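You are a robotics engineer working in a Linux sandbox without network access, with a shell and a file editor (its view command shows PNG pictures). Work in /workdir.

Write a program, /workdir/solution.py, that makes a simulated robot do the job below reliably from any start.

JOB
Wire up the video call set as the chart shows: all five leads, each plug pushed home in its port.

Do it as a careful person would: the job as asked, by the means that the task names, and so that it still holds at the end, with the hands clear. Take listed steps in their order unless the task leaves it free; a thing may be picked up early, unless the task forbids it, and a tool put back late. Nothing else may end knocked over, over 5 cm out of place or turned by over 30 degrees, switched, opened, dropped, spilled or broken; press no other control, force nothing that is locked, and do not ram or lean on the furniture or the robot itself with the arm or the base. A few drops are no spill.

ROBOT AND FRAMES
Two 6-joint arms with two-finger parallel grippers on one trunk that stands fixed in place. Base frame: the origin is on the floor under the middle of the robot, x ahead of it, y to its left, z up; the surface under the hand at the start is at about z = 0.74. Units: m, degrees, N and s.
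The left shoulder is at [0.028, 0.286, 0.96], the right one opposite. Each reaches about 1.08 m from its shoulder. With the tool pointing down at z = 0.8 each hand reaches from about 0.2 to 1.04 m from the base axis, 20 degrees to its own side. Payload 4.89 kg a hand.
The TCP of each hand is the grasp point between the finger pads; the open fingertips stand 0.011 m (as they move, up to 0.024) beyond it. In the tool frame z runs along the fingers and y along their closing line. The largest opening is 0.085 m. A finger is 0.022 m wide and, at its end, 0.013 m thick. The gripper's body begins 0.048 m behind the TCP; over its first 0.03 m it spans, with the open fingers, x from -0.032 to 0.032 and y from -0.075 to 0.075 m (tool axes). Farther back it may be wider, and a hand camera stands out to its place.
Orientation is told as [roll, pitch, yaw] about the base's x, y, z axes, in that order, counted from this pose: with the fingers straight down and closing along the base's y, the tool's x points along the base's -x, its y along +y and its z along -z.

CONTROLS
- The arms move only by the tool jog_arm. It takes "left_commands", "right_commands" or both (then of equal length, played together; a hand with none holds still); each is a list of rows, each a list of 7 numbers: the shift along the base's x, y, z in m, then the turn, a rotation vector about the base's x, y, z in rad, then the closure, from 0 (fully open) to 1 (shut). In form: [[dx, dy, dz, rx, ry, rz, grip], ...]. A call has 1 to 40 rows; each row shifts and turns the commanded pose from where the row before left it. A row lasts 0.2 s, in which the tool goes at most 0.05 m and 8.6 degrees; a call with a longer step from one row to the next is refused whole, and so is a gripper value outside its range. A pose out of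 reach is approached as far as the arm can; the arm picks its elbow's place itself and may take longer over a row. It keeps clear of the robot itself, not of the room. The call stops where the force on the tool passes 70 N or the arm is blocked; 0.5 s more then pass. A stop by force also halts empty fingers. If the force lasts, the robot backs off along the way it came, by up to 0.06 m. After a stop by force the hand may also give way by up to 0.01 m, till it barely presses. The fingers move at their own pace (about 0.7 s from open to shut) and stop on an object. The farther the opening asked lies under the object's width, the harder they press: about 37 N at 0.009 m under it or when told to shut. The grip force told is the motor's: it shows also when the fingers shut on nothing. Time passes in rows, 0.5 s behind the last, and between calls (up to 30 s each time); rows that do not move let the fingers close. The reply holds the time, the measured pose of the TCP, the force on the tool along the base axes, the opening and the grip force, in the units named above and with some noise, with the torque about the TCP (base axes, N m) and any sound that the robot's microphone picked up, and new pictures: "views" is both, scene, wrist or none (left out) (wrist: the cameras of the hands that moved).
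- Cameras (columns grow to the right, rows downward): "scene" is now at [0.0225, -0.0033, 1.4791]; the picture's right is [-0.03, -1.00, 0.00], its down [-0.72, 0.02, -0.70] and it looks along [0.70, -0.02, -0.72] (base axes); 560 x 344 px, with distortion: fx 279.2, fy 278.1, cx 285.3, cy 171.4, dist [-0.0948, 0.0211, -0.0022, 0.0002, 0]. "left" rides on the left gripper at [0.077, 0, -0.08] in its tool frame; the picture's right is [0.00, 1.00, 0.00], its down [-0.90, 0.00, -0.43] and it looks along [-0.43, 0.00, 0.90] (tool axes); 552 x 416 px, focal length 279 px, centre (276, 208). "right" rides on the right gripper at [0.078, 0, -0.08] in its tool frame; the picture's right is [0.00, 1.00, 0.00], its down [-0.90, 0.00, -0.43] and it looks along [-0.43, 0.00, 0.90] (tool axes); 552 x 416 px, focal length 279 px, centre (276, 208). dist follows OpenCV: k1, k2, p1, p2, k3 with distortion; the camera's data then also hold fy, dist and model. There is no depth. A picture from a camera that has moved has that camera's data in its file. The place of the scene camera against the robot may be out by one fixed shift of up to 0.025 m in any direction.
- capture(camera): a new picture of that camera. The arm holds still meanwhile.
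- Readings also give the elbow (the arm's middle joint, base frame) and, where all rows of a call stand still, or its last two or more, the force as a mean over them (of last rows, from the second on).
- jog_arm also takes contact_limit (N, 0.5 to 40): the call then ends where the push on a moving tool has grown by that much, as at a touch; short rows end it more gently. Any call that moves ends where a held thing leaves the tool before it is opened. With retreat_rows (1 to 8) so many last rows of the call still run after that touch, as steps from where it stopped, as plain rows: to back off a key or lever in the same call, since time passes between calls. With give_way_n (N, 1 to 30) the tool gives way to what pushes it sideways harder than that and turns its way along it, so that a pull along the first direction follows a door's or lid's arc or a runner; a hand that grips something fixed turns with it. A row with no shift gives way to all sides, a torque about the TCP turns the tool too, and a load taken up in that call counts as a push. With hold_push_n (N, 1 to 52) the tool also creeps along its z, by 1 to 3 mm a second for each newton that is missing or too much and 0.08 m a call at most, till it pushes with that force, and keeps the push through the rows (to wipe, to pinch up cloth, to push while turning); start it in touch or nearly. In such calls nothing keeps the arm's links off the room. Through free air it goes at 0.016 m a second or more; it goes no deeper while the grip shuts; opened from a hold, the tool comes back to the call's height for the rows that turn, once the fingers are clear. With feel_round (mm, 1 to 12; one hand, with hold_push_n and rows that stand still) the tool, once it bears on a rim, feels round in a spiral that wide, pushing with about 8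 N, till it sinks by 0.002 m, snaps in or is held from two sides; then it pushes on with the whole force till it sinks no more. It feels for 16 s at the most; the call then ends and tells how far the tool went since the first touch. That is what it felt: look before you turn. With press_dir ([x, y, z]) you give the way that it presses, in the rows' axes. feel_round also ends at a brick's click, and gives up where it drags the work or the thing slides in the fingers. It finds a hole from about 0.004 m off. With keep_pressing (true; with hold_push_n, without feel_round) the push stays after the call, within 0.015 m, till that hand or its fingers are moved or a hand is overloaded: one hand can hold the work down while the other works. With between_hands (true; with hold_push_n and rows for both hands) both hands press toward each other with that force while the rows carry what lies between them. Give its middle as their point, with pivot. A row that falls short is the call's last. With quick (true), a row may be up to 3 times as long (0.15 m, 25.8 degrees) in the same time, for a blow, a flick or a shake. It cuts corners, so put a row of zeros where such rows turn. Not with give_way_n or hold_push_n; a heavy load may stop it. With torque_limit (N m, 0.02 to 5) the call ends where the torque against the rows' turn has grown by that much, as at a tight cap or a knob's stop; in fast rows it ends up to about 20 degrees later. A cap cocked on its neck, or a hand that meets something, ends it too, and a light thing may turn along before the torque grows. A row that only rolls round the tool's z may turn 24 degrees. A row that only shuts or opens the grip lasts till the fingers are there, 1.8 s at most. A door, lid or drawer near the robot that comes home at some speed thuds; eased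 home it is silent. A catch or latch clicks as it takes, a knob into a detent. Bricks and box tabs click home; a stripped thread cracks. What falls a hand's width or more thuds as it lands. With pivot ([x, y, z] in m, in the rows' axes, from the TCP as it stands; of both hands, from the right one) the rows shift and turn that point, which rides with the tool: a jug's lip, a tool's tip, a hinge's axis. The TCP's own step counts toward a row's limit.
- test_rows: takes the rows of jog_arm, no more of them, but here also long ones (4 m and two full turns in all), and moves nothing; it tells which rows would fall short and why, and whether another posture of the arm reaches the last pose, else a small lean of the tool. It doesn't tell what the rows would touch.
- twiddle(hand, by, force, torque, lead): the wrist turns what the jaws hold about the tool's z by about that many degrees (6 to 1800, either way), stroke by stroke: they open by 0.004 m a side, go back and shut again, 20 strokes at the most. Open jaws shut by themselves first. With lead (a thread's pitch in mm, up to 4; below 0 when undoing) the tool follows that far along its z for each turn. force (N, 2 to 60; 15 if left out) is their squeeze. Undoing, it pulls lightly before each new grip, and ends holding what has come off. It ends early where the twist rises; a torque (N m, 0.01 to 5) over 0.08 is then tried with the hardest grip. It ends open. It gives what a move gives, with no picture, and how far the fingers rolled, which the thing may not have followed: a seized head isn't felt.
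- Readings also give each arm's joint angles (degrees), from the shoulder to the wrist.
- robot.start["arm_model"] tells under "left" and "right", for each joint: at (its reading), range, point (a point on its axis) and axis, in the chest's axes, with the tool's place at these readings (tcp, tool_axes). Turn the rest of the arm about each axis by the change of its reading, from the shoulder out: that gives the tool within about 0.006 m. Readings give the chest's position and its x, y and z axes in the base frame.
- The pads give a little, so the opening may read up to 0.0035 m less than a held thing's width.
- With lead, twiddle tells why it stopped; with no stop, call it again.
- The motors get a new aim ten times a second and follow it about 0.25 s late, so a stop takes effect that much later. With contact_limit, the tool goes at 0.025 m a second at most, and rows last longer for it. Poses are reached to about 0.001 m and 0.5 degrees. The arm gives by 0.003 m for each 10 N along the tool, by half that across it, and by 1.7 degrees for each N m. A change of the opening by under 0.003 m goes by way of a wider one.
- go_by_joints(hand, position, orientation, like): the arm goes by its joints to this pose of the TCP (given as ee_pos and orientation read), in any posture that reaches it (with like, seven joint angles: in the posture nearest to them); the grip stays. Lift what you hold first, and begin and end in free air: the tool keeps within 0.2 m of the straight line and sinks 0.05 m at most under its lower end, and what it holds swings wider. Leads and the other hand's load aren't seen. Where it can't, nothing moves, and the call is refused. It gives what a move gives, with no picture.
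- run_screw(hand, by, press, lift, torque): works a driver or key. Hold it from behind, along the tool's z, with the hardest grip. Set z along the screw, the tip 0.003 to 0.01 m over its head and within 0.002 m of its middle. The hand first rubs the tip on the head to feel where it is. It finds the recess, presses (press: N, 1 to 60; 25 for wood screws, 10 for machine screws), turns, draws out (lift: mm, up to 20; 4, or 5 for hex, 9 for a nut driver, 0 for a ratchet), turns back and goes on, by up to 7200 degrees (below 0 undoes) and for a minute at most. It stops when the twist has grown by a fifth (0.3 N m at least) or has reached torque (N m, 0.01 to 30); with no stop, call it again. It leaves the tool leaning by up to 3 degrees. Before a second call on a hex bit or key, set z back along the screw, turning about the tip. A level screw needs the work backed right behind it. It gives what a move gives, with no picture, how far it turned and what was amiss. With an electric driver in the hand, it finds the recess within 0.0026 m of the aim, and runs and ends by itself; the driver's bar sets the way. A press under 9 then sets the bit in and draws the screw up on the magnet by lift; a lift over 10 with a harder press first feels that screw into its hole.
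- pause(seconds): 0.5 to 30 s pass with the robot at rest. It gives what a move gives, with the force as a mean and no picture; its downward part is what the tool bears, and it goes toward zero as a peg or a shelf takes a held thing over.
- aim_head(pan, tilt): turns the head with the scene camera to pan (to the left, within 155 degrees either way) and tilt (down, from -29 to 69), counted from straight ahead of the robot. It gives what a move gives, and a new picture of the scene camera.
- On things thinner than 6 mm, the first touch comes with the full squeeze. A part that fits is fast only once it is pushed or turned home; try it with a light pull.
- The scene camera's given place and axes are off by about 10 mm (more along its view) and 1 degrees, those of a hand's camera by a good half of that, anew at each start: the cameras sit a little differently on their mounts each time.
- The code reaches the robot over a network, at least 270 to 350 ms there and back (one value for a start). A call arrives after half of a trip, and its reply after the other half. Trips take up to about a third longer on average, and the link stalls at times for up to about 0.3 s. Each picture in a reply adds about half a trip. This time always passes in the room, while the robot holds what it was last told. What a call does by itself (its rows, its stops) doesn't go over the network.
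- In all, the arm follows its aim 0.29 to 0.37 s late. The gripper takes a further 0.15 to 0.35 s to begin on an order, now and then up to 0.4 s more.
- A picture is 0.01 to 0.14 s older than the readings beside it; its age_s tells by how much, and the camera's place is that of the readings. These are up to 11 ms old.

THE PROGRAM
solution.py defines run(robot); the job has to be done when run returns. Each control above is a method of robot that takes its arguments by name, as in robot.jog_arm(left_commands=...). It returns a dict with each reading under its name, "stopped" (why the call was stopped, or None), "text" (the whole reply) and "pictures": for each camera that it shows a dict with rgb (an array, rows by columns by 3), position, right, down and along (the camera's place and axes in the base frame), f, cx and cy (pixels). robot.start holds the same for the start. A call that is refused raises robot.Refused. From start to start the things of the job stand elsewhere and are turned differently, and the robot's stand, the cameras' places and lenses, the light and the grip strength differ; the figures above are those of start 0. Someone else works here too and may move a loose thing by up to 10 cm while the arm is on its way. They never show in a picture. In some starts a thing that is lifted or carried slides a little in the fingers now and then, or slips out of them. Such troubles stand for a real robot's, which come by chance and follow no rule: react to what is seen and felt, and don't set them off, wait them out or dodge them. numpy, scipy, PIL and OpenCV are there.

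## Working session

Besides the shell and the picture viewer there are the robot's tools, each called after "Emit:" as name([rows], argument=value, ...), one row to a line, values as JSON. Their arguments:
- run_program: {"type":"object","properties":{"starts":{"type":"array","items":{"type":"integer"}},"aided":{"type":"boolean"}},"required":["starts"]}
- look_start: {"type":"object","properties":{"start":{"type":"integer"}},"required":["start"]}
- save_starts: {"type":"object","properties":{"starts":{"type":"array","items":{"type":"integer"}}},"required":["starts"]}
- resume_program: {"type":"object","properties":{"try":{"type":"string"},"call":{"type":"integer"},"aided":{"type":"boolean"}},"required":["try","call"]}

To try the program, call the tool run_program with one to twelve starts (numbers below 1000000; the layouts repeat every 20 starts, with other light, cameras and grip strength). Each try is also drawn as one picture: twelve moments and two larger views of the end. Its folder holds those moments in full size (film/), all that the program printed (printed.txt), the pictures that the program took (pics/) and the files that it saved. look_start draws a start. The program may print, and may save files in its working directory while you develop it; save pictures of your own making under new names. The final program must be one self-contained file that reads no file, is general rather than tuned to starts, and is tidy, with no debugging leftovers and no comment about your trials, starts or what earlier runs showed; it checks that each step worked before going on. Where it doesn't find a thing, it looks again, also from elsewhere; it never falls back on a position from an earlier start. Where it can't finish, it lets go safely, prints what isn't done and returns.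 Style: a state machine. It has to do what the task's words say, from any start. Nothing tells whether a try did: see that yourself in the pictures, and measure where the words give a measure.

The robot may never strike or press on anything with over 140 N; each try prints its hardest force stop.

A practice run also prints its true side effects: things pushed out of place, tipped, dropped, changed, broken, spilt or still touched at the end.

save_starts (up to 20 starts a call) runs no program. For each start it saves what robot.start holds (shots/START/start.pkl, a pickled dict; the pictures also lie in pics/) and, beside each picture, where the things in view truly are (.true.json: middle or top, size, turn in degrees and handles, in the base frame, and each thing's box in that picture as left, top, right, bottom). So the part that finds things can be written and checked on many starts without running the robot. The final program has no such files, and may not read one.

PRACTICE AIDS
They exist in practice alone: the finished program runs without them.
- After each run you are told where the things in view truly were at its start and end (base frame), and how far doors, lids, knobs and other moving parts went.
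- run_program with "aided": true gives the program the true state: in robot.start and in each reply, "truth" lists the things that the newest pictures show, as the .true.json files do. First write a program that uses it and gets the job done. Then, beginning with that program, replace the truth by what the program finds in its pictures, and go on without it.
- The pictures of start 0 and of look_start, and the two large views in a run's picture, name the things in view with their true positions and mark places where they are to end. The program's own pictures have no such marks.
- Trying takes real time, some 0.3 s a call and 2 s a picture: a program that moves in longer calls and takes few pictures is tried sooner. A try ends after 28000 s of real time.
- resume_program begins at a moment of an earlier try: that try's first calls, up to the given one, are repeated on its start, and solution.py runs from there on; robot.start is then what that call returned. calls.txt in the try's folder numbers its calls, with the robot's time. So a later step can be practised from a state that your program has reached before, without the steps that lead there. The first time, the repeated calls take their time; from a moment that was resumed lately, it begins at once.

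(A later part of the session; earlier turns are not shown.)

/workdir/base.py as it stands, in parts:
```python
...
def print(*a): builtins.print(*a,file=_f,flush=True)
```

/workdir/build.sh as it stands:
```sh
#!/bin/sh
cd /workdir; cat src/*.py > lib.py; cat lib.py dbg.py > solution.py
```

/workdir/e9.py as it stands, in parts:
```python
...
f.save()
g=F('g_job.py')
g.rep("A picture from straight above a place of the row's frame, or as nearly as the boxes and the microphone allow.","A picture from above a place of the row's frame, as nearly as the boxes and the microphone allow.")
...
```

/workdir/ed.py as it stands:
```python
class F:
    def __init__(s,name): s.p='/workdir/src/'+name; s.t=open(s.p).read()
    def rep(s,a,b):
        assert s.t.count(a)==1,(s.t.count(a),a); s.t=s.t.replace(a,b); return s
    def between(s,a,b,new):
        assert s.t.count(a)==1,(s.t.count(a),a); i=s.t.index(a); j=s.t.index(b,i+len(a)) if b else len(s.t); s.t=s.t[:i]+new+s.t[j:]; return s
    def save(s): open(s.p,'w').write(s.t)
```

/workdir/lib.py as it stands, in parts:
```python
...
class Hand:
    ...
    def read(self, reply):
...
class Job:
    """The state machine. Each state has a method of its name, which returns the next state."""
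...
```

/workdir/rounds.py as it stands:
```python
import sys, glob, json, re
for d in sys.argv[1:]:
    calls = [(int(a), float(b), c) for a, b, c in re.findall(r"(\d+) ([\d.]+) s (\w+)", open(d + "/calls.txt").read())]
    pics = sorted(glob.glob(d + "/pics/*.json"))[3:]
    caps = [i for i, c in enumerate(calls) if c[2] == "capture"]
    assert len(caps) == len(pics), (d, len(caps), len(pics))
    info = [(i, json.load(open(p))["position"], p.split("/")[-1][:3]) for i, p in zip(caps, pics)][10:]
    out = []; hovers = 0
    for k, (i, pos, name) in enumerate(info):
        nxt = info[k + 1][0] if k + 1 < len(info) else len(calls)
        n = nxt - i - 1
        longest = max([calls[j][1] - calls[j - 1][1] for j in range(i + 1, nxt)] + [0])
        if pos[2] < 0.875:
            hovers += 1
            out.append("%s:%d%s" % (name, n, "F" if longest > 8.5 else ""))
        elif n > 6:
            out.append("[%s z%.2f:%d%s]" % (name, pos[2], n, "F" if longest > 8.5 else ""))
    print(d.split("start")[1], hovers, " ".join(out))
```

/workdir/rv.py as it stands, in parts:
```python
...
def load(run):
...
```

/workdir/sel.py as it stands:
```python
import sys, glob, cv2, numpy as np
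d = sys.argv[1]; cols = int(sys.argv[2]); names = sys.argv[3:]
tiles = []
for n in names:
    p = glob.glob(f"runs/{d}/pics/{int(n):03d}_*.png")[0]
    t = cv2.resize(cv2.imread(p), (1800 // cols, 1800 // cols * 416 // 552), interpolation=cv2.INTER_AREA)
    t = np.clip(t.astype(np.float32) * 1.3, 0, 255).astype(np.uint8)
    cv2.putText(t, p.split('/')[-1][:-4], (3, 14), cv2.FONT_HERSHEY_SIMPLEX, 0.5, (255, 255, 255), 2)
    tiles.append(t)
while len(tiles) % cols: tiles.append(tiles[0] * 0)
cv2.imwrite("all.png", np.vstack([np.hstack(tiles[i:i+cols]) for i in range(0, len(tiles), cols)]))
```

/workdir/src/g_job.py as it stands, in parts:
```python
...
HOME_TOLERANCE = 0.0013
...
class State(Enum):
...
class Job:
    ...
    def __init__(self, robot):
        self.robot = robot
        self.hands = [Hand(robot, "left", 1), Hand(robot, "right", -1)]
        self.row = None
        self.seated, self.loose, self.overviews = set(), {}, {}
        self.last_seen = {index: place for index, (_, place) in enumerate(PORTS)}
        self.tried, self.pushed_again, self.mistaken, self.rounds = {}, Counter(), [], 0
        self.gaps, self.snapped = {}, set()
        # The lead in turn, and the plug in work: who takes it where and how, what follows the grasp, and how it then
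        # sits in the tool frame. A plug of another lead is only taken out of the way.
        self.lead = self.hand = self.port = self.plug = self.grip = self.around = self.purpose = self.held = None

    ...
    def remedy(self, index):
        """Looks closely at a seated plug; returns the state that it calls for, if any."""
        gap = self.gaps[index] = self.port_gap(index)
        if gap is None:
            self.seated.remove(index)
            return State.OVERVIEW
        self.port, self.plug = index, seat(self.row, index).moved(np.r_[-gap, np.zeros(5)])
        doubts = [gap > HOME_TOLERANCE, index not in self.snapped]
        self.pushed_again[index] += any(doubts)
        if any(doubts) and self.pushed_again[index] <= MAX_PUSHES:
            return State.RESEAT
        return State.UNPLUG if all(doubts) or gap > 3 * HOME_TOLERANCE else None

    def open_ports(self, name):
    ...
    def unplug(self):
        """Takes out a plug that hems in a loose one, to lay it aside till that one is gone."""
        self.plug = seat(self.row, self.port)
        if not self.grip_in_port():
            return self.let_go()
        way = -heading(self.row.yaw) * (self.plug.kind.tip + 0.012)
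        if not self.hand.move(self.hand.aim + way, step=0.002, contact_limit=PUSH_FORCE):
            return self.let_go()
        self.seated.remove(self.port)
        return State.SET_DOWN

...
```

Emit:
run_program(starts=[9040,9061,9083,9105,9126,9147,9170,9192,9213,9235,9256,9278])

```text
start 9040: the program ran to its end; ended at 799 s after 398 calls; force stops 0; side effects: none; picture: runs/028_start9040/film.png
truly, at the start (base frame, m): green lead middle [0.584, 0.083, 0.742]; green plug middle [0.715, 0.106, 0.745], turned -93.0 degrees; green plug middle [0.713, 0.032, 0.745], turned -103.0 degrees; red lead middle [0.645, 0.259, 0.742]; red plug middle [0.774, 0.23, 0.745], turned -116.0 degrees; red plug middle [0.748, 0.176, 0.745], turned -116.0 degrees; blue lead middle [0.659, 0.049, 0.743]; blue plug middle [0.787, 0.071, 0.745], turned -89.0 degrees; blue plug middle [0.79, 0.012, 0.745], turned -95.0 degrees; yellow lead middle [0.574, -0.235, 0.743]; yellow plug middle [0.703, -0.19, 0.746], turned -84.0 degrees; yellow plug middle [0.704, -0.25, 0.746], turned -78.0 degrees; white lead middle [0.679, -0.21, 0.742]; white plug middle [0.801, -0.165, 0.746], turned -84.0 degrees; white plug middle [0.812, -0.224, 0.746], turned -83.0 degrees; power supply middle [0.67, 0.4, 0.781], turned 0.0 degrees
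truly, at the end (base frame, m): green lead middle [0.731, 0.15, 0.755]; green plug middle [0.853, 0.092, 0.77], turned -90.0 degrees; red lead middle [0.725, 0.116, 0.754]; red plug middle [0.849, 0.176, 0.771], turned -90.0 degrees; red plug middle [0.849, 0.032, 0.77], turned -90.0 degrees; blue lead middle [0.723, -0.073, 0.752]; blue plug middle [0.85, -0.028, 0.768], turned -90.0 degrees; blue plug middle [0.85, -0.108, 0.77], turned -90.0 degrees; yellow lead middle [0.739, -0.24, 0.756]; yellow plug middle [0.853, -0.308, 0.77], turned -90.0 degrees; yellow plug middle [0.853, -0.168, 0.77], turned -90.0 degrees; white lead middle [0.725, -0.3, 0.752]; white plug middle [0.851, -0.228, 0.77], turned -90.0 degrees; white plug middle [0.851, -0.368, 0.77], turned -90.0 degrees; power supply middle [0.67, 0.4, 0.781], turned 0.0 degrees; blue drive middle [0.76, -0.54, 0.748], turned -94.0 degrees
Not done (ports counted from the left): the plug of port 5 stands out

start 9061: the program ran to its end; ended at 579 s after 250 calls; force stops 0; side effects: none; picture: runs/028_start9061/film.png
truly, at the start (base frame, m): green lead middle [0.654, 0.111, 0.742]; green plug middle [0.753, 0.202, 0.745], turned -61.0 degrees; green plug middle [0.783, 0.149, 0.745], turned -61.0 degrees; red lead middle [0.555, 0.368, 0.742]; red plug middle [0.688, 0.371, 0.745], turned -102.0 degrees; red plug middle [0.675, 0.312, 0.745], turned -102.0 degrees; blue lead middle [0.61, 0.012, 0.742]; blue plug middle [0.729, 0.07, 0.745], turned -77.0 degrees; blue plug middle [0.743, 0.012, 0.745], turned -77.0 degrees; yellow lead middle [0.506, -0.281, 0.743]; yellow plug middle [0.618, -0.207, 0.747], turned -66.0 degrees; yellow plug middle [0.639, -0.259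, 0.746], turned -68.0 degrees; white lead middle [0.644, -0.162, 0.742]; white plug middle [0.74, -0.071, 0.746], turned -59.0 degrees; white plug middle [0.77, -0.123, 0.746], turned -59.0 degrees; power supply middle [0.62, 0.5, 0.781], turned 0.0 degrees
truly, at the end (base frame, m): green lead middle [0.683, 0.246, 0.753]; green plug middle [0.803, 0.358, 0.77], turned -90.0 degrees; green plug middle [0.803, 0.192, 0.77], turned -90.0 degrees; red lead middle [0.675, 0.212, 0.754]; red plug middle [0.799, 0.276, 0.77], turned -90.0 degrees; red plug middle [0.799, 0.132, 0.77], turned -90.0 degrees; blue lead middle [0.673, 0.027, 0.754]; blue plug middle [0.801, 0.072, 0.77], turned -90.0 degrees; blue plug middle [0.8, -0.008, 0.77], turned -90.0 degrees; yellow lead middle [0.675, -0.132, 0.754]; yellow plug middle [0.803, -0.068, 0.771], turned -90.0 degrees; yellow plug middle [0.804, -0.208, 0.77], turned -90.0 degrees; white lead middle [0.675, -0.196, 0.753]; white plug middle [0.801, -0.128, 0.77], turned -90.0 degrees; white plug middle [0.801, -0.268, 0.77], turned -90.0 degrees; power supply middle [0.62, 0.5, 0.781], turned 0.0 degrees
All five leads are plugged in.

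start 9083: the program ran to its end; ended at 542 s after 226 calls; force stops 0; side effects: none; picture: runs/028_start9083/film.png
truly, at the start (base frame, m): green lead middle [0.61, 0.212, 0.742]; green plug middle [0.744, 0.226, 0.745], turned -97.0 degrees; green plug middle [0.737, 0.167, 0.745], turned -97.0 degrees; red lead middle [0.622, 0.363, 0.742]; red plug middle [0.736, 0.43, 0.745], turned -73.0 degrees; red plug middle [0.754, 0.373, 0.745], turned -73.0 degrees; blue lead middle [0.66, -0.042, 0.743]; blue plug middle [0.752, 0.046, 0.745], turned -64.0 degrees; blue plug middle [0.791, -0.001, 0.745], turned -59.0 degrees; yellow lead middle [0.652, -0.228, 0.742]; yellow plug middle [0.767, -0.158, 0.746], turned -71.0 degrees; yellow plug middle [0.787, -0.215, 0.746], turned -72.0 degrees; white lead middle [0.545, -0.101, 0.742]; white plug middle [0.659, -0.033, 0.746], turned -71.0 degrees; white plug middle [0.677, -0.09, 0.746], turned -72.0 degrees; power supply middle [0.62, 0.55, 0.781], turned 0.0 degrees
truly, at the end (base frame, m): green lead middle [0.677, 0.316, 0.754]; green plug middle [0.803, 0.408, 0.77], turned -90.0 degrees; green plug middle [0.803, 0.242, 0.77], turned -90.0 degrees; red lead middle [0.682, 0.288, 0.752]; red plug middle [0.799, 0.326, 0.77], turned -90.0 degrees; red plug middle [0.799, 0.182, 0.769], turned -90.0 degrees; blue lead middle [0.673, 0.087, 0.754]; blue plug middle [0.801, 0.122, 0.77], turned -90.0 degrees; blue plug middle [0.8, 0.042, 0.77], turned -90.0 degrees; yellow lead middle [0.679, -0.111, 0.753]; yellow plug middle [0.804, -0.018, 0.77], turned -90.0 degrees; yellow plug middle [0.804, -0.158, 0.77], turned -90.0 degrees; white lead middle [0.675, -0.137, 0.755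]; white plug middle [0.801, -0.078, 0.77], turned -90.0 degrees; white plug middle [0.801, -0.218, 0.77], turned -90.0 degrees; power supply middle [0.62, 0.55, 0.781], turned 0.0 degrees
All five leads are plugged in.

start 9105: the program ran to its end; ended at 560 s after 227 calls; force stops 0; side effects: none; picture: runs/028_start9105/film.png
truly, at the start (base frame, m): green lead middle [0.603, 0.125, 0.742]; green plug middle [0.723, 0.184, 0.745], turned -74.0 degrees; green plug middle [0.739, 0.127, 0.745], turned -78.0 degrees; red lead middle [0.576, 0.217, 0.742]; red plug middle [0.674, 0.308, 0.745], turned -57.0 degrees; red plug middle [0.703, 0.255, 0.745], turned -60.0 degrees; blue lead middle [0.653, 0.04, 0.742]; blue plug middle [0.782, 0.072, 0.745], turned -89.0 degrees; blue plug middle [0.783, 0.012, 0.745], turned -89.0 degrees; yellow lead middle [0.534, -0.199, 0.742]; yellow plug middle [0.668, -0.186, 0.746], turned -97.0 degrees; yellow plug middle [0.66, -0.245, 0.746], turned -97.0 degrees; white lead middle [0.69, -0.118, 0.742]; white plug middle [0.789, -0.033, 0.746], turned -58.0 degrees; white plug middle [0.821, -0.084, 0.746], turned -58.0 degrees; orange drive middle [0.61, -0.44, 0.748], turned -87.0 degrees
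truly, at the end (base frame, m): green lead middle [0.727, 0.266, 0.755]; green plug middle [0.853, 0.192, 0.77], turned -90.0 degrees; red lead middle [0.732, 0.237, 0.754]; red plug middle [0.849, 0.276, 0.77], turned -90.0 degrees; red plug middle [0.849, 0.132, 0.77], turned -90.0 degrees; blue lead middle [0.723, 0.028, 0.754]; blue plug middle [0.851, 0.072, 0.77], turned -90.0 degrees; blue plug middle [0.85, -0.008, 0.77], turned -90.0 degrees; yellow lead middle [0.726, -0.144, 0.754]; yellow plug middle [0.853, -0.068, 0.77], turned -90.0 degrees; yellow plug middle [0.854, -0.208, 0.77], turned -90.0 degrees; white lead middle [0.73, -0.171, 0.754]; white plug middle [0.851, -0.128, 0.77], turned -90.0 degrees; white plug middle [0.851, -0.268, 0.77], turned -90.0 degrees; power supply middle [0.67, 0.5, 0.781], turned 0.0 degrees; blue drive middle [0.76, -0.44, 0.748], turned -94.0 degrees
All five leads are plugged in.

start 9126: the program ran to its end; ended at 630 s after 268 calls; force stops 0; side effects: none; picture: runs/028_start9126/film.png
truly, at the start (base frame, m): green lead middle [0.513, 0.1, 0.742]; green plug middle [0.639, 0.051, 0.745], turned -124.0 degrees; green plug middle [0.605, 0.002, 0.745], turned -124.0 degrees; red lead middle [0.539, 0.227, 0.742]; red plug middle [0.671, 0.209, 0.745], turned -111.0 degrees; red plug middle [0.649, 0.153, 0.745], turned -111.0 degrees; blue lead middle [0.53, -0.034, 0.742]; blue plug middle [0.657, -0.075, 0.745], turned -121.0 degrees; blue plug middle [0.626, -0.126, 0.745], turned -121.0 degrees; yellow lead middle [0.546, -0.363, 0.742]; yellow plug middle [0.678, -0.341, 0.746], turned -93.0 degrees; yellow plug middle [0.675, -0.4, 0.746], turned -93.0 degrees; white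 lead middle [0.468, -0.236, 0.742]; white plug middle [0.598, -0.209, 0.746], turned -91.0 degrees; white plug middle [0.597, -0.269, 0.746], turned -91.0 degrees; power supply middle [0.57, 0.35, 0.781], turned 0.0 degrees
truly, at the end (base frame, m): green lead middle [0.627, 0.115, 0.755]; green plug middle [0.753, 0.208, 0.77], turned -90.0 degrees; green plug middle [0.753, 0.042, 0.77], turned -90.0 degrees; red lead middle [0.632, 0.086, 0.754]; red plug middle [0.749, 0.126, 0.77], turned -90.0 degrees; red plug middle [0.749, -0.018, 0.77], turned -91.0 degrees; blue lead middle [0.623, -0.123, 0.754]; blue plug middle [0.751, -0.078, 0.77], turned -90.0 degrees; blue plug middle [0.751, -0.158, 0.77], turned -90.0 degrees; yellow lead middle [0.626, -0.292, 0.754]; yellow plug middle [0.754, -0.218, 0.77], turned -90.0 degrees; yellow plug middle [0.754, -0.358, 0.77], turned -90.0 degrees; white lead middle [0.632, -0.316, 0.753]; white plug middle [0.751, -0.278, 0.77], turned -90.0 degrees; white plug middle [0.751, -0.417, 0.77], turned -91.0 degrees; power supply middle [0.57, 0.35, 0.781], turned 0.0 degrees
All five leads are plugged in.

start 9147: the program ran to its end; ended at 544 s after 235 calls; force stops 0; side effects: none; picture: runs/028_start9147/film.png
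truly, at the start (base frame, m): green lead middle [0.565, 0.191, 0.742]; green plug middle [0.695, 0.227, 0.745], turned -87.0 degrees; green plug middle [0.698, 0.167, 0.745], turned -87.0 degrees; red lead middle [0.63, 0.38, 0.742]; red plug middle [0.762, 0.372, 0.745], turned -107.0 degrees; red plug middle [0.745, 0.314, 0.745], turned -107.0 degrees; blue lead middle [0.648, 0.032, 0.742]; blue plug middle [0.773, 0.075, 0.745], turned -84.0 degrees; blue plug middle [0.78, 0.015, 0.745], turned -84.0 degrees; yellow lead middle [0.638, -0.186, 0.742]; yellow plug middle [0.764, -0.234, 0.746], turned -124.0 degrees; yellow plug middle [0.731, -0.284, 0.746], turned -124.0 degrees; white lead middle [0.605, -0.047, 0.742]; white plug middle [0.735, -0.021, 0.746], turned -92.0 degrees; white plug middle [0.733, -0.081, 0.746], turned -92.0 degrees; power supply middle [0.62, 0.5, 0.781], turned 0.0 degrees
truly, at the end (base frame, m): green lead middle [0.677, 0.265, 0.754]; green plug middle [0.803, 0.358, 0.77], turned -90.0 degrees; green plug middle [0.803, 0.192, 0.77], turned -90.0 degrees; red lead middle [0.682, 0.236, 0.753]; red plug middle [0.799, 0.276, 0.77], turned -90.0 degrees; red plug middle [0.799, 0.132, 0.77], turned -90.0 degrees; blue lead middle [0.673, 0.027, 0.754]; blue plug middle [0.8, 0.072, 0.77], turned -90.0 degrees; blue plug middle [0.8, -0.008, 0.77], turned -90.0 degrees; yellow lead middle [0.678, -0.159, 0.752]; yellow plug middle [0.803, -0.068, 0.77], turned -90.0 degrees; yellow plug middle [0.804, -0.208, 0.77], turned -90.0 degrees; white lead middle [0.675, -0.186, 0.755]; white plug middle [0.801, -0.128, 0.77], turned -90.0 degrees; white plug middle [0.801, -0.268, 0.77], turned -90.0 degrees; power supply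 middle [0.62, 0.5, 0.781], turned 0.0 degrees
All five leads are plugged in.

start 9170: the program ran to its end; ended at 550 s after 229 calls; force stops 0; side effects: none; picture: runs/028_start9170/film.png
truly, at the start (base frame, m): green lead middle [0.663, 0.074, 0.742]; green plug middle [0.789, 0.124, 0.745], turned -115.0 degrees; green plug middle [0.764, 0.069, 0.745], turned -115.0 degrees; red lead middle [0.565, 0.132, 0.742]; red plug middle [0.693, 0.165, 0.745], turned -88.0 degrees; red plug middle [0.695, 0.105, 0.745], turned -88.0 degrees; blue lead middle [0.593, -0.128, 0.742]; blue plug middle [0.724, -0.108, 0.745], turned -94.0 degrees; blue plug middle [0.72, -0.167, 0.745], turned -94.0 degrees; yellow lead middle [0.511, -0.382, 0.742]; yellow plug middle [0.626, -0.312, 0.746], turned -72.0 degrees; yellow plug middle [0.645, -0.369, 0.746], turned -72.0 degrees; white lead middle [0.518, -0.277, 0.742]; white plug middle [0.629, -0.205, 0.746], turned -70.0 degrees; white plug middle [0.65, -0.261, 0.746], turned -70.0 degrees; power supply middle [0.62, 0.35, 0.781], turned 0.0 degrees
truly, at the end (base frame, m): green lead middle [0.699, 0.078, 0.755]; green plug middle [0.803, 0.208, 0.77], turned -90.0 degrees; green plug middle [0.803, 0.042, 0.77], turned -90.0 degrees; red lead middle [0.674, 0.053, 0.754]; red plug middle [0.799, 0.126, 0.77], turned -90.0 degrees; red plug middle [0.799, -0.018, 0.771], turned -90.0 degrees; blue lead middle [0.673, -0.113, 0.754]; blue plug middle [0.8, -0.078, 0.77], turned -90.0 degrees; blue plug middle [0.8, -0.158, 0.77], turned -90.0 degrees; yellow lead middle [0.679, -0.311, 0.753]; yellow plug middle [0.804, -0.218, 0.77], turned -90.0 degrees; yellow plug middle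 [0.803, -0.358, 0.77], turned -90.0 degrees; white lead middle [0.675, -0.337, 0.754]; white plug middle [0.801, -0.278, 0.77], turned -90.0 degrees; white plug middle [0.801, -0.418, 0.77], turned -90.0 degrees; power supply middle [0.62, 0.35, 0.781], turned 0.0 degrees
All five leads are plugged in.

start 9192: the program ran to its end; ended at 601 s after 257 calls; force stops 0; side effects: none; picture: runs/028_start9192/film.png
truly, at the start (base frame, m): green lead middle [0.55, 0.355, 0.743]; green plug middle [0.684, 0.345, 0.745], turned -107.0 degrees; green plug middle [0.667, 0.288, 0.745], turned -107.0 degrees; red lead middle [0.472, 0.387, 0.742]; red plug middle [0.603, 0.402, 0.745], turned -97.0 degrees; red plug middle [0.596, 0.342, 0.745], turned -97.0 degrees; blue lead middle [0.539, 0.019, 0.743]; blue plug middle [0.627, 0.116, 0.745], turned -56.0 degrees; blue plug middle [0.663, 0.068, 0.745], turned -58.0 degrees; yellow lead middle [0.437, -0.247, 0.742]; yellow plug middle [0.542, -0.163, 0.746], turned -64.0 degrees; yellow plug middle [0.568, -0.217, 0.746], turned -64.0 degrees; white lead middle [0.531, -0.065, 0.743]; white plug middle [0.656, -0.02, 0.746], turned -82.0 degrees; white plug middle [0.662, -0.079, 0.746], turned -86.0 degrees; power supply middle [0.52, 0.55, 0.781], turned 0.0 degrees
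truly, at the end (base frame, m): green lead middle [0.584, 0.293, 0.753]; green plug middle [0.703, 0.408, 0.77], turned -89.0 degrees; green plug middle [0.703, 0.242, 0.77], turned -90.0 degrees; red lead middle [0.574, 0.261, 0.754]; red plug middle [0.699, 0.326, 0.77], turned -90.0 degrees; red plug middle [0.699, 0.182, 0.77], turned -90.0 degrees; blue lead middle [0.59, 0.032, 0.755]; blue plug middle [0.7, 0.122, 0.77], turned -90.0 degrees; blue plug middle [0.7, 0.042, 0.77], turned -90.0 degrees; yellow lead middle [0.575, -0.089, 0.754]; yellow plug middle [0.704, -0.018, 0.77], turned -90.0 degrees; yellow plug middle [0.703, -0.158, 0.77], turned -90.0 degrees; white lead middle [0.583, -0.115, 0.753]; white plug middle [0.701, -0.078, 0.77], turned -90.0 degrees; white plug middle [0.701, -0.218, 0.77], turned -90.0 degrees; power supply middle [0.52, 0.55, 0.781], turned 0.0 degrees
All five leads are plugged in.

start 9213: the program ran to its end; ended at 609 s after 257 calls; force stops 0; side effects: none; picture: runs/028_start9213/film.png
truly, at the start (base frame, m): green lead middle [0.612, 0.016, 0.742]; green plug middle [0.709, 0.109, 0.745], turned -59.0 degrees; green plug middle [0.74, 0.058, 0.745], turned -59.0 degrees; red lead middle [0.636, 0.214, 0.742]; red plug middle [0.769, 0.216, 0.745], turned -102.0 degrees; red plug middle [0.756, 0.158, 0.745], turned -102.0 degrees; blue lead middle [0.558, -0.109, 0.743]; blue plug middle [0.652, -0.014, 0.745], turned -57.0 degrees; blue plug middle [0.68, -0.061, 0.746], turned -56.0 degrees; yellow lead middle [0.661, -0.299, 0.742]; yellow plug middle [0.789, -0.34, 0.746], turned -120.0 degrees; yellow plug middle [0.759, -0.392, 0.746], turned -120.0 degrees; white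 lead middle [0.654, -0.122, 0.743]; white plug middle [0.773, -0.067, 0.746], turned -76.0 degrees; white plug middle [0.787, -0.125, 0.746], turned -78.0 degrees; orange drive middle [0.56, -0.54, 0.748], turned -87.0 degrees
truly, at the end (base frame, m): green lead middle [0.678, 0.165, 0.754]; green plug middle [0.803, 0.092, 0.77], turned -90.0 degrees; red lead middle [0.681, 0.135, 0.754]; red plug middle [0.799, 0.176, 0.77], turned -90.0 degrees; red plug middle [0.799, 0.032, 0.769], turned -90.0 degrees; blue lead middle [0.677, -0.093, 0.754]; blue plug middle [0.8, -0.028, 0.77], turned -90.0 degrees; blue plug middle [0.8, -0.108, 0.771], turned -90.0 degrees; yellow lead middle [0.676, -0.237, 0.752]; yellow plug middle [0.803, -0.168, 0.77], turned -90.0 degrees; yellow plug middle [0.804, -0.308, 0.77], turned -90.0 degrees; white lead middle [0.707, -0.237, 0.758]; white plug middle [0.801, -0.228, 0.77], turned -90.0 degrees; white plug middle [0.801, -0.368, 0.77], turned -91.0 degrees; power supply middle [0.62, 0.4, 0.781], turned 0.0 degrees; blue drive middle [0.71, -0.54, 0.748], turned -94.0 degrees
All five leads are plugged in.

start 9235: the program ran to its end; ended at 638 s after 277 calls; force stops 0; side effects: none; picture: runs/028_start9235/film.png
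truly, at the start (base frame, m): green lead middle [0.649, 0.171, 0.742]; green plug middle [0.783, 0.155, 0.745], turned -110.0 degrees; green plug middle [0.762, 0.099, 0.745], turned -110.0 degrees; red lead middle [0.656, 0.269, 0.742]; red plug middle [0.79, 0.275, 0.745], turned -95.0 degrees; red plug middle [0.775, 0.219, 0.745], turned -106.0 degrees; blue lead middle [0.559, -0.081, 0.742]; blue plug middle [0.685, -0.039, 0.745], turned -85.0 degrees; blue plug middle [0.691, -0.099, 0.745], turned -85.0 degrees; yellow lead middle [0.579, -0.367, 0.742]; yellow plug middle [0.707, -0.324, 0.746], turned -84.0 degrees; yellow plug middle [0.713, -0.383, 0.746], turned -84.0 degrees; white lead middle [0.616, -0.25, 0.742]; white plug middle [0.728, -0.179, 0.746], turned -71.0 degrees; white plug middle [0.747, -0.236, 0.746], turned -71.0 degrees; power supply middle [0.62, 0.4, 0.781], turned 0.0 degrees
truly, at the end (base frame, m): green lead middle [0.695, 0.166, 0.756]; green plug middle [0.803, 0.092, 0.77], turned -90.0 degrees; red lead middle [0.675, 0.112, 0.753]; red plug middle [0.799, 0.176, 0.77], turned -90.0 degrees; red plug middle [0.799, 0.032, 0.77], turned -90.0 degrees; blue lead middle [0.673, -0.063, 0.754]; blue plug middle [0.8, -0.028, 0.77], turned -90.0 degrees; blue plug middle [0.801, -0.108, 0.77], turned -90.0 degrees; yellow lead middle [0.676, -0.245, 0.754]; yellow plug middle [0.804, -0.168, 0.77], turned -90.0 degrees; yellow plug middle [0.804, -0.308, 0.77], turned -90.0 degrees; white lead middle [0.68, -0.272, 0.753]; white plug middle [0.801, -0.228, 0.77], turned -90.0 degrees; white plug middle [0.801, -0.368, 0.77], turned -90.0 degrees; power supply middle [0.62, 0.4, 0.781], turned 0.0 degrees; blue drive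 middle [0.71, -0.54, 0.748], turned -94.0 degrees
All five leads are plugged in.

start 9256: the program ran to its end; ended at 519 s after 228 calls; force stops 0; side effects: none; picture: runs/028_start9256/film.png
truly, at the start (base frame, m): green lead middle [0.584, 0.125, 0.742]; green plug middle [0.694, 0.203, 0.745], turned -67.0 degrees; green plug middle [0.717, 0.148, 0.745], turned -67.0 degrees; red lead middle [0.468, 0.193, 0.742]; red plug middle [0.574, 0.273, 0.745], turned -66.0 degrees; red plug middle [0.598, 0.218, 0.745], turned -66.0 degrees; blue lead middle [0.606, -0.014, 0.742]; blue plug middle [0.738, 0.003, 0.745], turned -96.0 degrees; blue plug middle [0.732, -0.057, 0.745], turned -96.0 degrees; yellow lead middle [0.429, -0.31, 0.741]; yellow plug middle [0.521, -0.213, 0.746], turned -56.0 degrees; yellow plug middle [0.555, -0.263, 0.746], turned -56.0 degrees; white lead middle [0.565, -0.14, 0.742]; white plug middle [0.696, -0.159, 0.746], turned -111.0 degrees; white plug middle [0.674, -0.215, 0.746], turned -111.0 degrees; power supply middle [0.57, 0.45, 0.781], turned 0.0 degrees
truly, at the end (base frame, m): green lead middle [0.634, 0.194, 0.754]; green plug middle [0.753, 0.308, 0.77], turned -90.0 degrees; green plug middle [0.753, 0.142, 0.77], turned -90.0 degrees; red lead middle [0.624, 0.16, 0.755]; red plug middle [0.749, 0.226, 0.77], turned -90.0 degrees; red plug middle [0.749, 0.082, 0.77], turned -91.0 degrees; blue lead middle [0.623, -0.013, 0.754]; blue plug middle [0.75, 0.022, 0.77], turned -90.0 degrees; blue plug middle [0.75, -0.058, 0.77], turned -90.0 degrees; yellow lead middle [0.628, -0.206, 0.754]; yellow plug middle [0.754, -0.118, 0.77], turned -90.0 degrees; yellow plug middle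 [0.754, -0.258, 0.77], turned -90.0 degrees; white lead middle [0.626, -0.234, 0.754]; white plug middle [0.751, -0.178, 0.77], turned -90.0 degrees; white plug middle [0.751, -0.318, 0.77], turned -90.0 degrees; power supply middle [0.57, 0.45, 0.781], turned 0.0 degrees
All five leads are plugged in.

start 9278: the program ran to its end; ended at 538 s after 232 calls; force stops 0; side effects: none; picture: runs/028_start9278/film.png
truly, at the start (base frame, m): green lead middle [0.556, 0.08, 0.742]; green plug middle [0.685, 0.116, 0.745], turned -87.0 degrees; green plug middle [0.688, 0.059, 0.745], turned -87.0 degrees; red lead middle [0.588, 0.202, 0.742]; red plug middle [0.72, 0.212, 0.745], turned -99.0 degrees; red plug middle [0.711, 0.153, 0.745], turned -99.0 degrees; blue lead middle [0.598, 0.014, 0.744]; blue plug middle [0.721, -0.038, 0.745], turned -122.0 degrees; blue plug middle [0.684, -0.085, 0.745], turned -124.0 degrees; yellow lead middle [0.534, -0.334, 0.742]; yellow plug middle [0.657, -0.279, 0.746], turned -79.0 degrees; yellow plug middle [0.669, -0.338, 0.746], turned -79.0 degrees; white lead middle [0.624, -0.234, 0.742]; white plug middle [0.734, -0.161, 0.746], turned -69.0 degrees; white plug middle [0.755, -0.217, 0.746], turned -69.0 degrees; blue drive middle [0.71, -0.54, 0.748], turned -94.0 degrees
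truly, at the end (base frame, m): green lead middle [0.681, 0.15, 0.755]; green plug middle [0.803, 0.258, 0.77], turned -90.0 degrees; green plug middle [0.803, 0.092, 0.77], turned -90.0 degrees; red lead middle [0.675, 0.115, 0.754]; red plug middle [0.799, 0.176, 0.77], turned -90.0 degrees; red plug middle [0.799, 0.032, 0.77], turned -90.0 degrees; blue lead middle [0.673, -0.072, 0.754]; blue plug middle [0.8, -0.028, 0.77], turned -90.0 degrees; blue plug middle [0.801, -0.108, 0.77], turned -90.0 degrees; yellow lead middle [0.676, -0.246, 0.754]; yellow plug middle [0.804, -0.168, 0.77], turned -90.0 degrees; yellow plug middle [0.804, -0.308, 0.77], turned -90.0 degrees; white lead middle [0.679, -0.273, 0.753]; white plug middle [0.801, -0.228, 0.77], turned -90.0 degrees; white plug middle [0.801, -0.368, 0.77], turned -90.0 degrees; power supply middle [0.62, 0.4, 0.781], turned 0.0 degrees
All five leads are plugged in.
```

```bash
cd /workdir && python3 rounds.py runs/028_* && python3 - <<'EOF'
import glob, json, cv2, numpy as np
tiles=[]
for p in sorted(glob.glob('/workdir/runs/028_start9040/pics/*.json'))[3:]:
    j=json.load(open(p)); x,y,z=j['position']
    if 0.9<z<0.92 and abs(y+0.028)<0.008:
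        im=cv2.imread(p[:-4]+'png'); t=cv2.resize(np.clip(im[235:375,186:366]*1.4,0,255).astype(np.uint8),None,fx=2.5,fy=2.5,interpolation=cv2.INTER_CUBIC)
        cv2.putText(t,p.split('/')[-1][:-5],(5,20),0,0.7,(255,255,255),2); tiles.append(t)
while len(tiles)%4: tiles.append(tiles[0]*0)
cv2.imwrite('/workdir/all.png',np.vstack([np.hstack(tiles[i:i+4]) for i in range(0,len(tiles),4)]))
EOF
```

```text
9040 13 040:9 064:9 088:8 110:6 136:11 161:13 188:11 210:9 229:9 249:2 263:11 284:9 305:11 [335 z0.91:12] [367 z0.91:13] [399 z0.91:13]
9061 11 040:9 064:9 085:11 109:9 131:9 151:9 172:9F 193:4 208:11 233:11F 253:9
9083 10 041:9F 065:9 086:9 108:9 129:9 150:9 170:9 190:9 208:9 228:9
9105 10 041:9 066:9 089:9 109:9 130:9F 150:9 171:9 191:9 211:9F 229:9
9126 12 040:9F 064:9 087:9 108:6 128:11 151:6 170:11 192:9 210:9 230:9 250:9 270:11
9147 10 040:9 064:9 089:11 113:9 135:9 155:9 175:9F 195:9 213:9 235:11
9170 10 040:9 063:9 085:9 107:9 131:11 153:9 173:9 193:9 212:9F 231:9
9192 11 040:9 064:9 088:9 110:9 132:11 156:9 179:11 200:6 217:11 239:9 260:11
9213 11 041:9 066:9 087:9 109:9 131:9 154:11 179:11 201:9 219:9 238:9 260:11
9235 12 040:9 064:9 087:9 109:9 129:9 150:9F 170:10 190:9 209:9 228:13 [247 z0.91:8] 265:9 284:9
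9256 10 039:9 062:9 084:9 107:9 130:11 153:9 173:9F 193:9 211:9 230:9
9278 10 040:9 064:11 088:9 110:9 132:9 152:9 173:9 192:9 212:9 233:11
```

View /workdir/all.png

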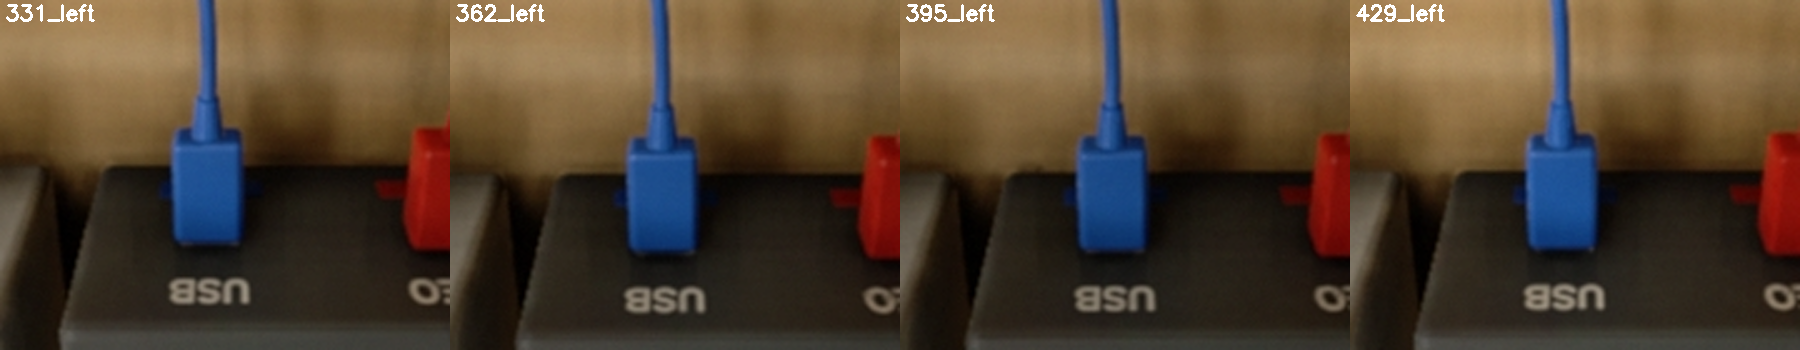

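```bash
cd /workdir && python3 - <<'EOF'
from ed import F
f = F('g_job.py')
f.rep('''        return State.UNPLUG if all(doubts) or gap > 3 * HOME_TOLERANCE else None
''', '''        if all(doubts) or gap > HOME_TOLERANCE * (3 if index in self.redone else 1):
            self.redone.add(index)
            return State.UNPLUG
        return None
''')
f.rep('''        """Looks closely at a seated plug; returns the state that it calls for, if any."""
''', '''        """Looks closely at a seated plug; returns the state that it calls for, if any. One that pushing doesn't bring
        home or straighten is plugged in afresh."""
''')
f.rep("self.gaps, self.snapped = {}, set()", "self.gaps, self.snapped, self.redone = {}, set(), set()")
f.rep('''        """Takes out a plug that hems in a loose one, to lay it aside till that one is gone."""
''', '''        """Takes out a plug that sits badly or hems in a loose one, to lay it aside and plug it in again later."""
''')
f.save()
import glob, json, re
d='/workdir/runs/028_start9040'
calls = [(int(a), float(b), c) for a, b, c in re.findall(r"(\d+) ([\d.]+) s (\w+)", open(d + "/calls.txt").read())]
caps=[c for c in calls if c[2]=='capture']; pics=sorted(glob.glob(d+'/pics/*.json'))[3:]
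for c,p in zip(caps,pics):
    j=json.load(open(p))
    if c[0]<290 and (j['position'][2]<0.875 or j['position'][2]>1.05 and 'left' in p): print(c[0], p.split('/')[-1][:-5], [round(v,2) for v in j['position']], end=' | ')
EOF
python3 sel.py 028_start9040 4 $(ls runs/028_start9040/pics/*.png | xargs -n1 basename | awk -F_ '$1>=100 && $1<=210 {print $1+0}' | head -24)
```

```text
1 001_left [0.49, 0.24, 1.15] | 10 012_left [0.66, 0.03, 0.86] | 12 015_left [0.69, 0.1, 0.86] | 18 022_right [0.67, -0.16, 0.86] | 20 025_right [0.7, -0.24, 0.86] | 24 031_left [0.69, 0.12, 1.06] | 31 040_right [0.71, -0.24, 0.84] | 43 056_left [0.69, 0.12, 1.06] | 49 064_right [0.7, -0.17, 0.84] | 61 079_left [0.7, 0.12, 1.06] | 68 088_right [0.61, -0.28, 0.85] | 79 100_left [0.7, 0.12, 1.06] | 87 110_right [0.67, -0.25, 0.86] | 96 120_left [0.69, 0.12, 1.06] | 110 136_right [0.62, -0.29, 0.85] | 124 153_left [0.69, 0.12, 1.06] | 131 161_right [0.69, -0.18, 0.85] | 147 179_left [0.69, 0.12, 1.06] | 155 188_left [0.7, 0.02, 0.84] | 167 201_left [0.69, 0.12, 1.06] | 175 210_left [0.69, 0.05, 0.83] | 185 221_left [0.69, 0.12, 1.06] | 192 229_left [0.61, 0.11, 0.83] | 202 240_left [0.69, 0.12, 1.06] | 210 249_left [0.66, 0.12, 0.84] | 213 252_left [0.69, 0.12, 1.06] | 223 263_left [0.66, 0.12, 0.84] | 235 276_left [0.69, 0.12, 1.06] | 243 284_left [0.65, 0.22, 0.84] | 253 295_left [0.69, 0.12, 1.06] | 262 305_left [0.7, 0.2, 0.84] | 274 318_left [0.69, 0.12, 1.06] | 
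```

View /workdir/all.png

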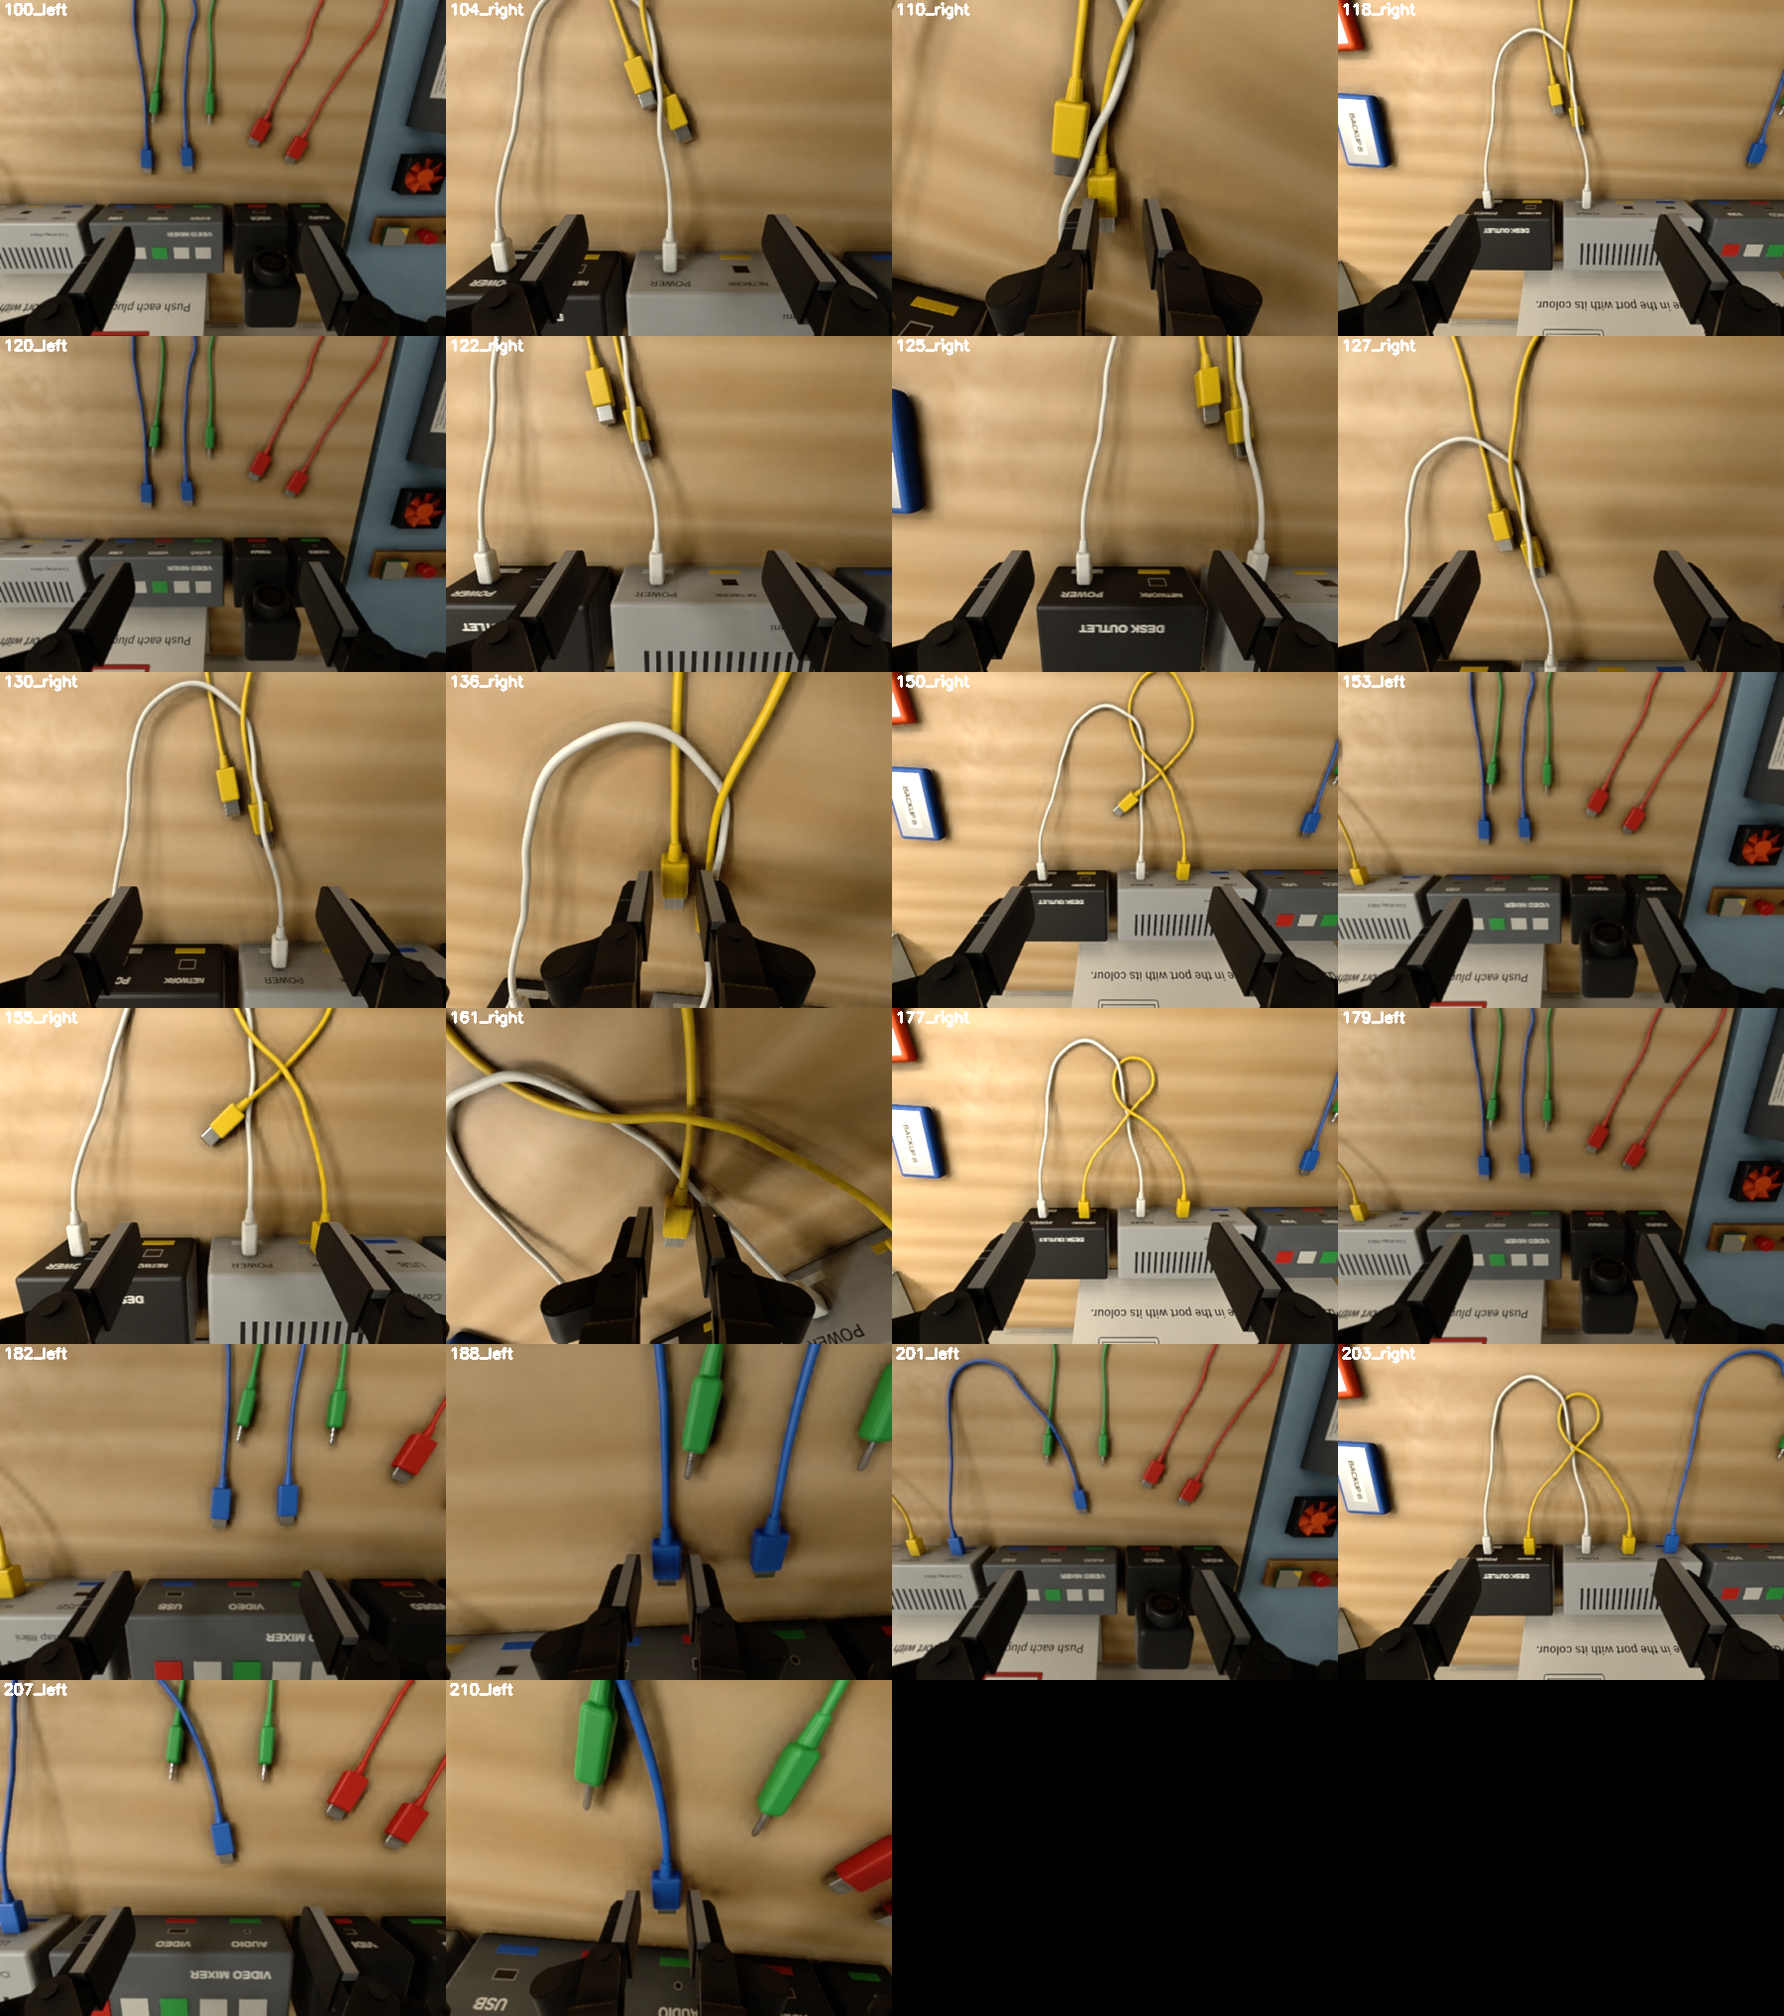

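```bash
cd /workdir && ./build.sh && cat >> solution.py <<'EOF'
_init = Job.__init__
def _init2(J, robot):
    _init(J, robot); J.seated = {4, 5, 6, 7, 8, 9}; J.snapped = set(J.seated)
Job.__init__ = _init2
EOF
diff old/lib_final2.py lib.py
```

```text
935c935
<         self.gaps, self.snapped = {}, set()
---
>         self.gaps, self.snapped, self.redone = {}, set(), set()
992c992,993
<         """Looks closely at a seated plug; returns the state that it calls for, if any."""
---
>         """Looks closely at a seated plug; returns the state that it calls for, if any. One that pushing doesn't bring
>         home or straighten is plugged in afresh."""
1002c1003,1006
<         return State.UNPLUG if all(doubts) or gap > 3 * HOME_TOLERANCE else None
---
>         if all(doubts) or gap > HOME_TOLERANCE * (3 if index in self.redone else 1):
>             self.redone.add(index)
>             return State.UNPLUG
>         return None
1312c1316
<         """Takes out a plug that hems in a loose one, to lay it aside till that one is gone."""
---
>         """Takes out a plug that sits badly or hems in a loose one, to lay it aside and plug it in again later."""
```

Emit:
resume_program(try="028_start9040", call=184)

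```text
start 9040: the program ran to its end; ended at 1166 s after 363 calls; force stops 0; side effects: none; picture: runs/029_start9040/film.png
truly, at the start (base frame, m): green lead middle [0.584, 0.083, 0.742]; green plug middle [0.715, 0.106, 0.745], turned -93.0 degrees; green plug middle [0.713, 0.032, 0.745], turned -103.0 degrees; red lead middle [0.645, 0.259, 0.742]; red plug middle [0.774, 0.23, 0.745], turned -116.0 degrees; red plug middle [0.748, 0.176, 0.745], turned -116.0 degrees; blue lead middle [0.659, 0.049, 0.743]; blue plug middle [0.787, 0.071, 0.745], turned -89.0 degrees; blue plug middle [0.79, 0.012, 0.745], turned -95.0 degrees; yellow lead middle [0.574, -0.235, 0.743]; yellow plug middle [0.703, -0.19, 0.746], turned -84.0 degrees; yellow plug middle [0.704, -0.25, 0.746], turned -78.0 degrees; white lead middle [0.679, -0.21, 0.742]; white plug middle [0.801, -0.165, 0.746], turned -84.0 degrees; white plug middle [0.812, -0.224, 0.746], turned -83.0 degrees; power supply middle [0.67, 0.4, 0.781], turned 0.0 degrees
truly, at the end (base frame, m): green lead middle [0.731, 0.15, 0.755]; green plug middle [0.853, 0.092, 0.77], turned -90.0 degrees; red lead middle [0.725, 0.116, 0.754]; red plug middle [0.849, 0.176, 0.77], turned -90.0 degrees; red plug middle [0.849, 0.032, 0.77], turned -90.0 degrees; blue lead middle [0.723, -0.072, 0.754]; blue plug middle [0.85, -0.028, 0.77], turned -90.0 degrees; yellow lead middle [0.744, -0.255, 0.753]; yellow plug middle [0.854, -0.308, 0.77], turned -90.0 degrees; yellow plug middle [0.853, -0.168, 0.77], turned -90.0 degrees; white lead middle [0.733, -0.285, 0.753]; white plug middle [0.851, -0.228, 0.77], turned -89.0 degrees; white plug middle [0.851, -0.368, 0.77], turned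 -90.0 degrees; power supply middle [0.67, 0.4, 0.781], turned 0.0 degrees; blue drive middle [0.76, -0.54, 0.748], turned -94.0 degrees; orange drive middle [0.61, -0.54, 0.748], turned -87.0 degrees
truly, parts that move: green mailer left inner wall turns from 90 (shut) to 0 (open) degrees: 0 at the start, 0 to 0 on the way, 0 at the end; green mailer left wall top turns from 90 (shut) to 0 (open) degrees: 0 at the start, 0 to 0 on the way, 0 at the end
All five leads are plugged in.
```

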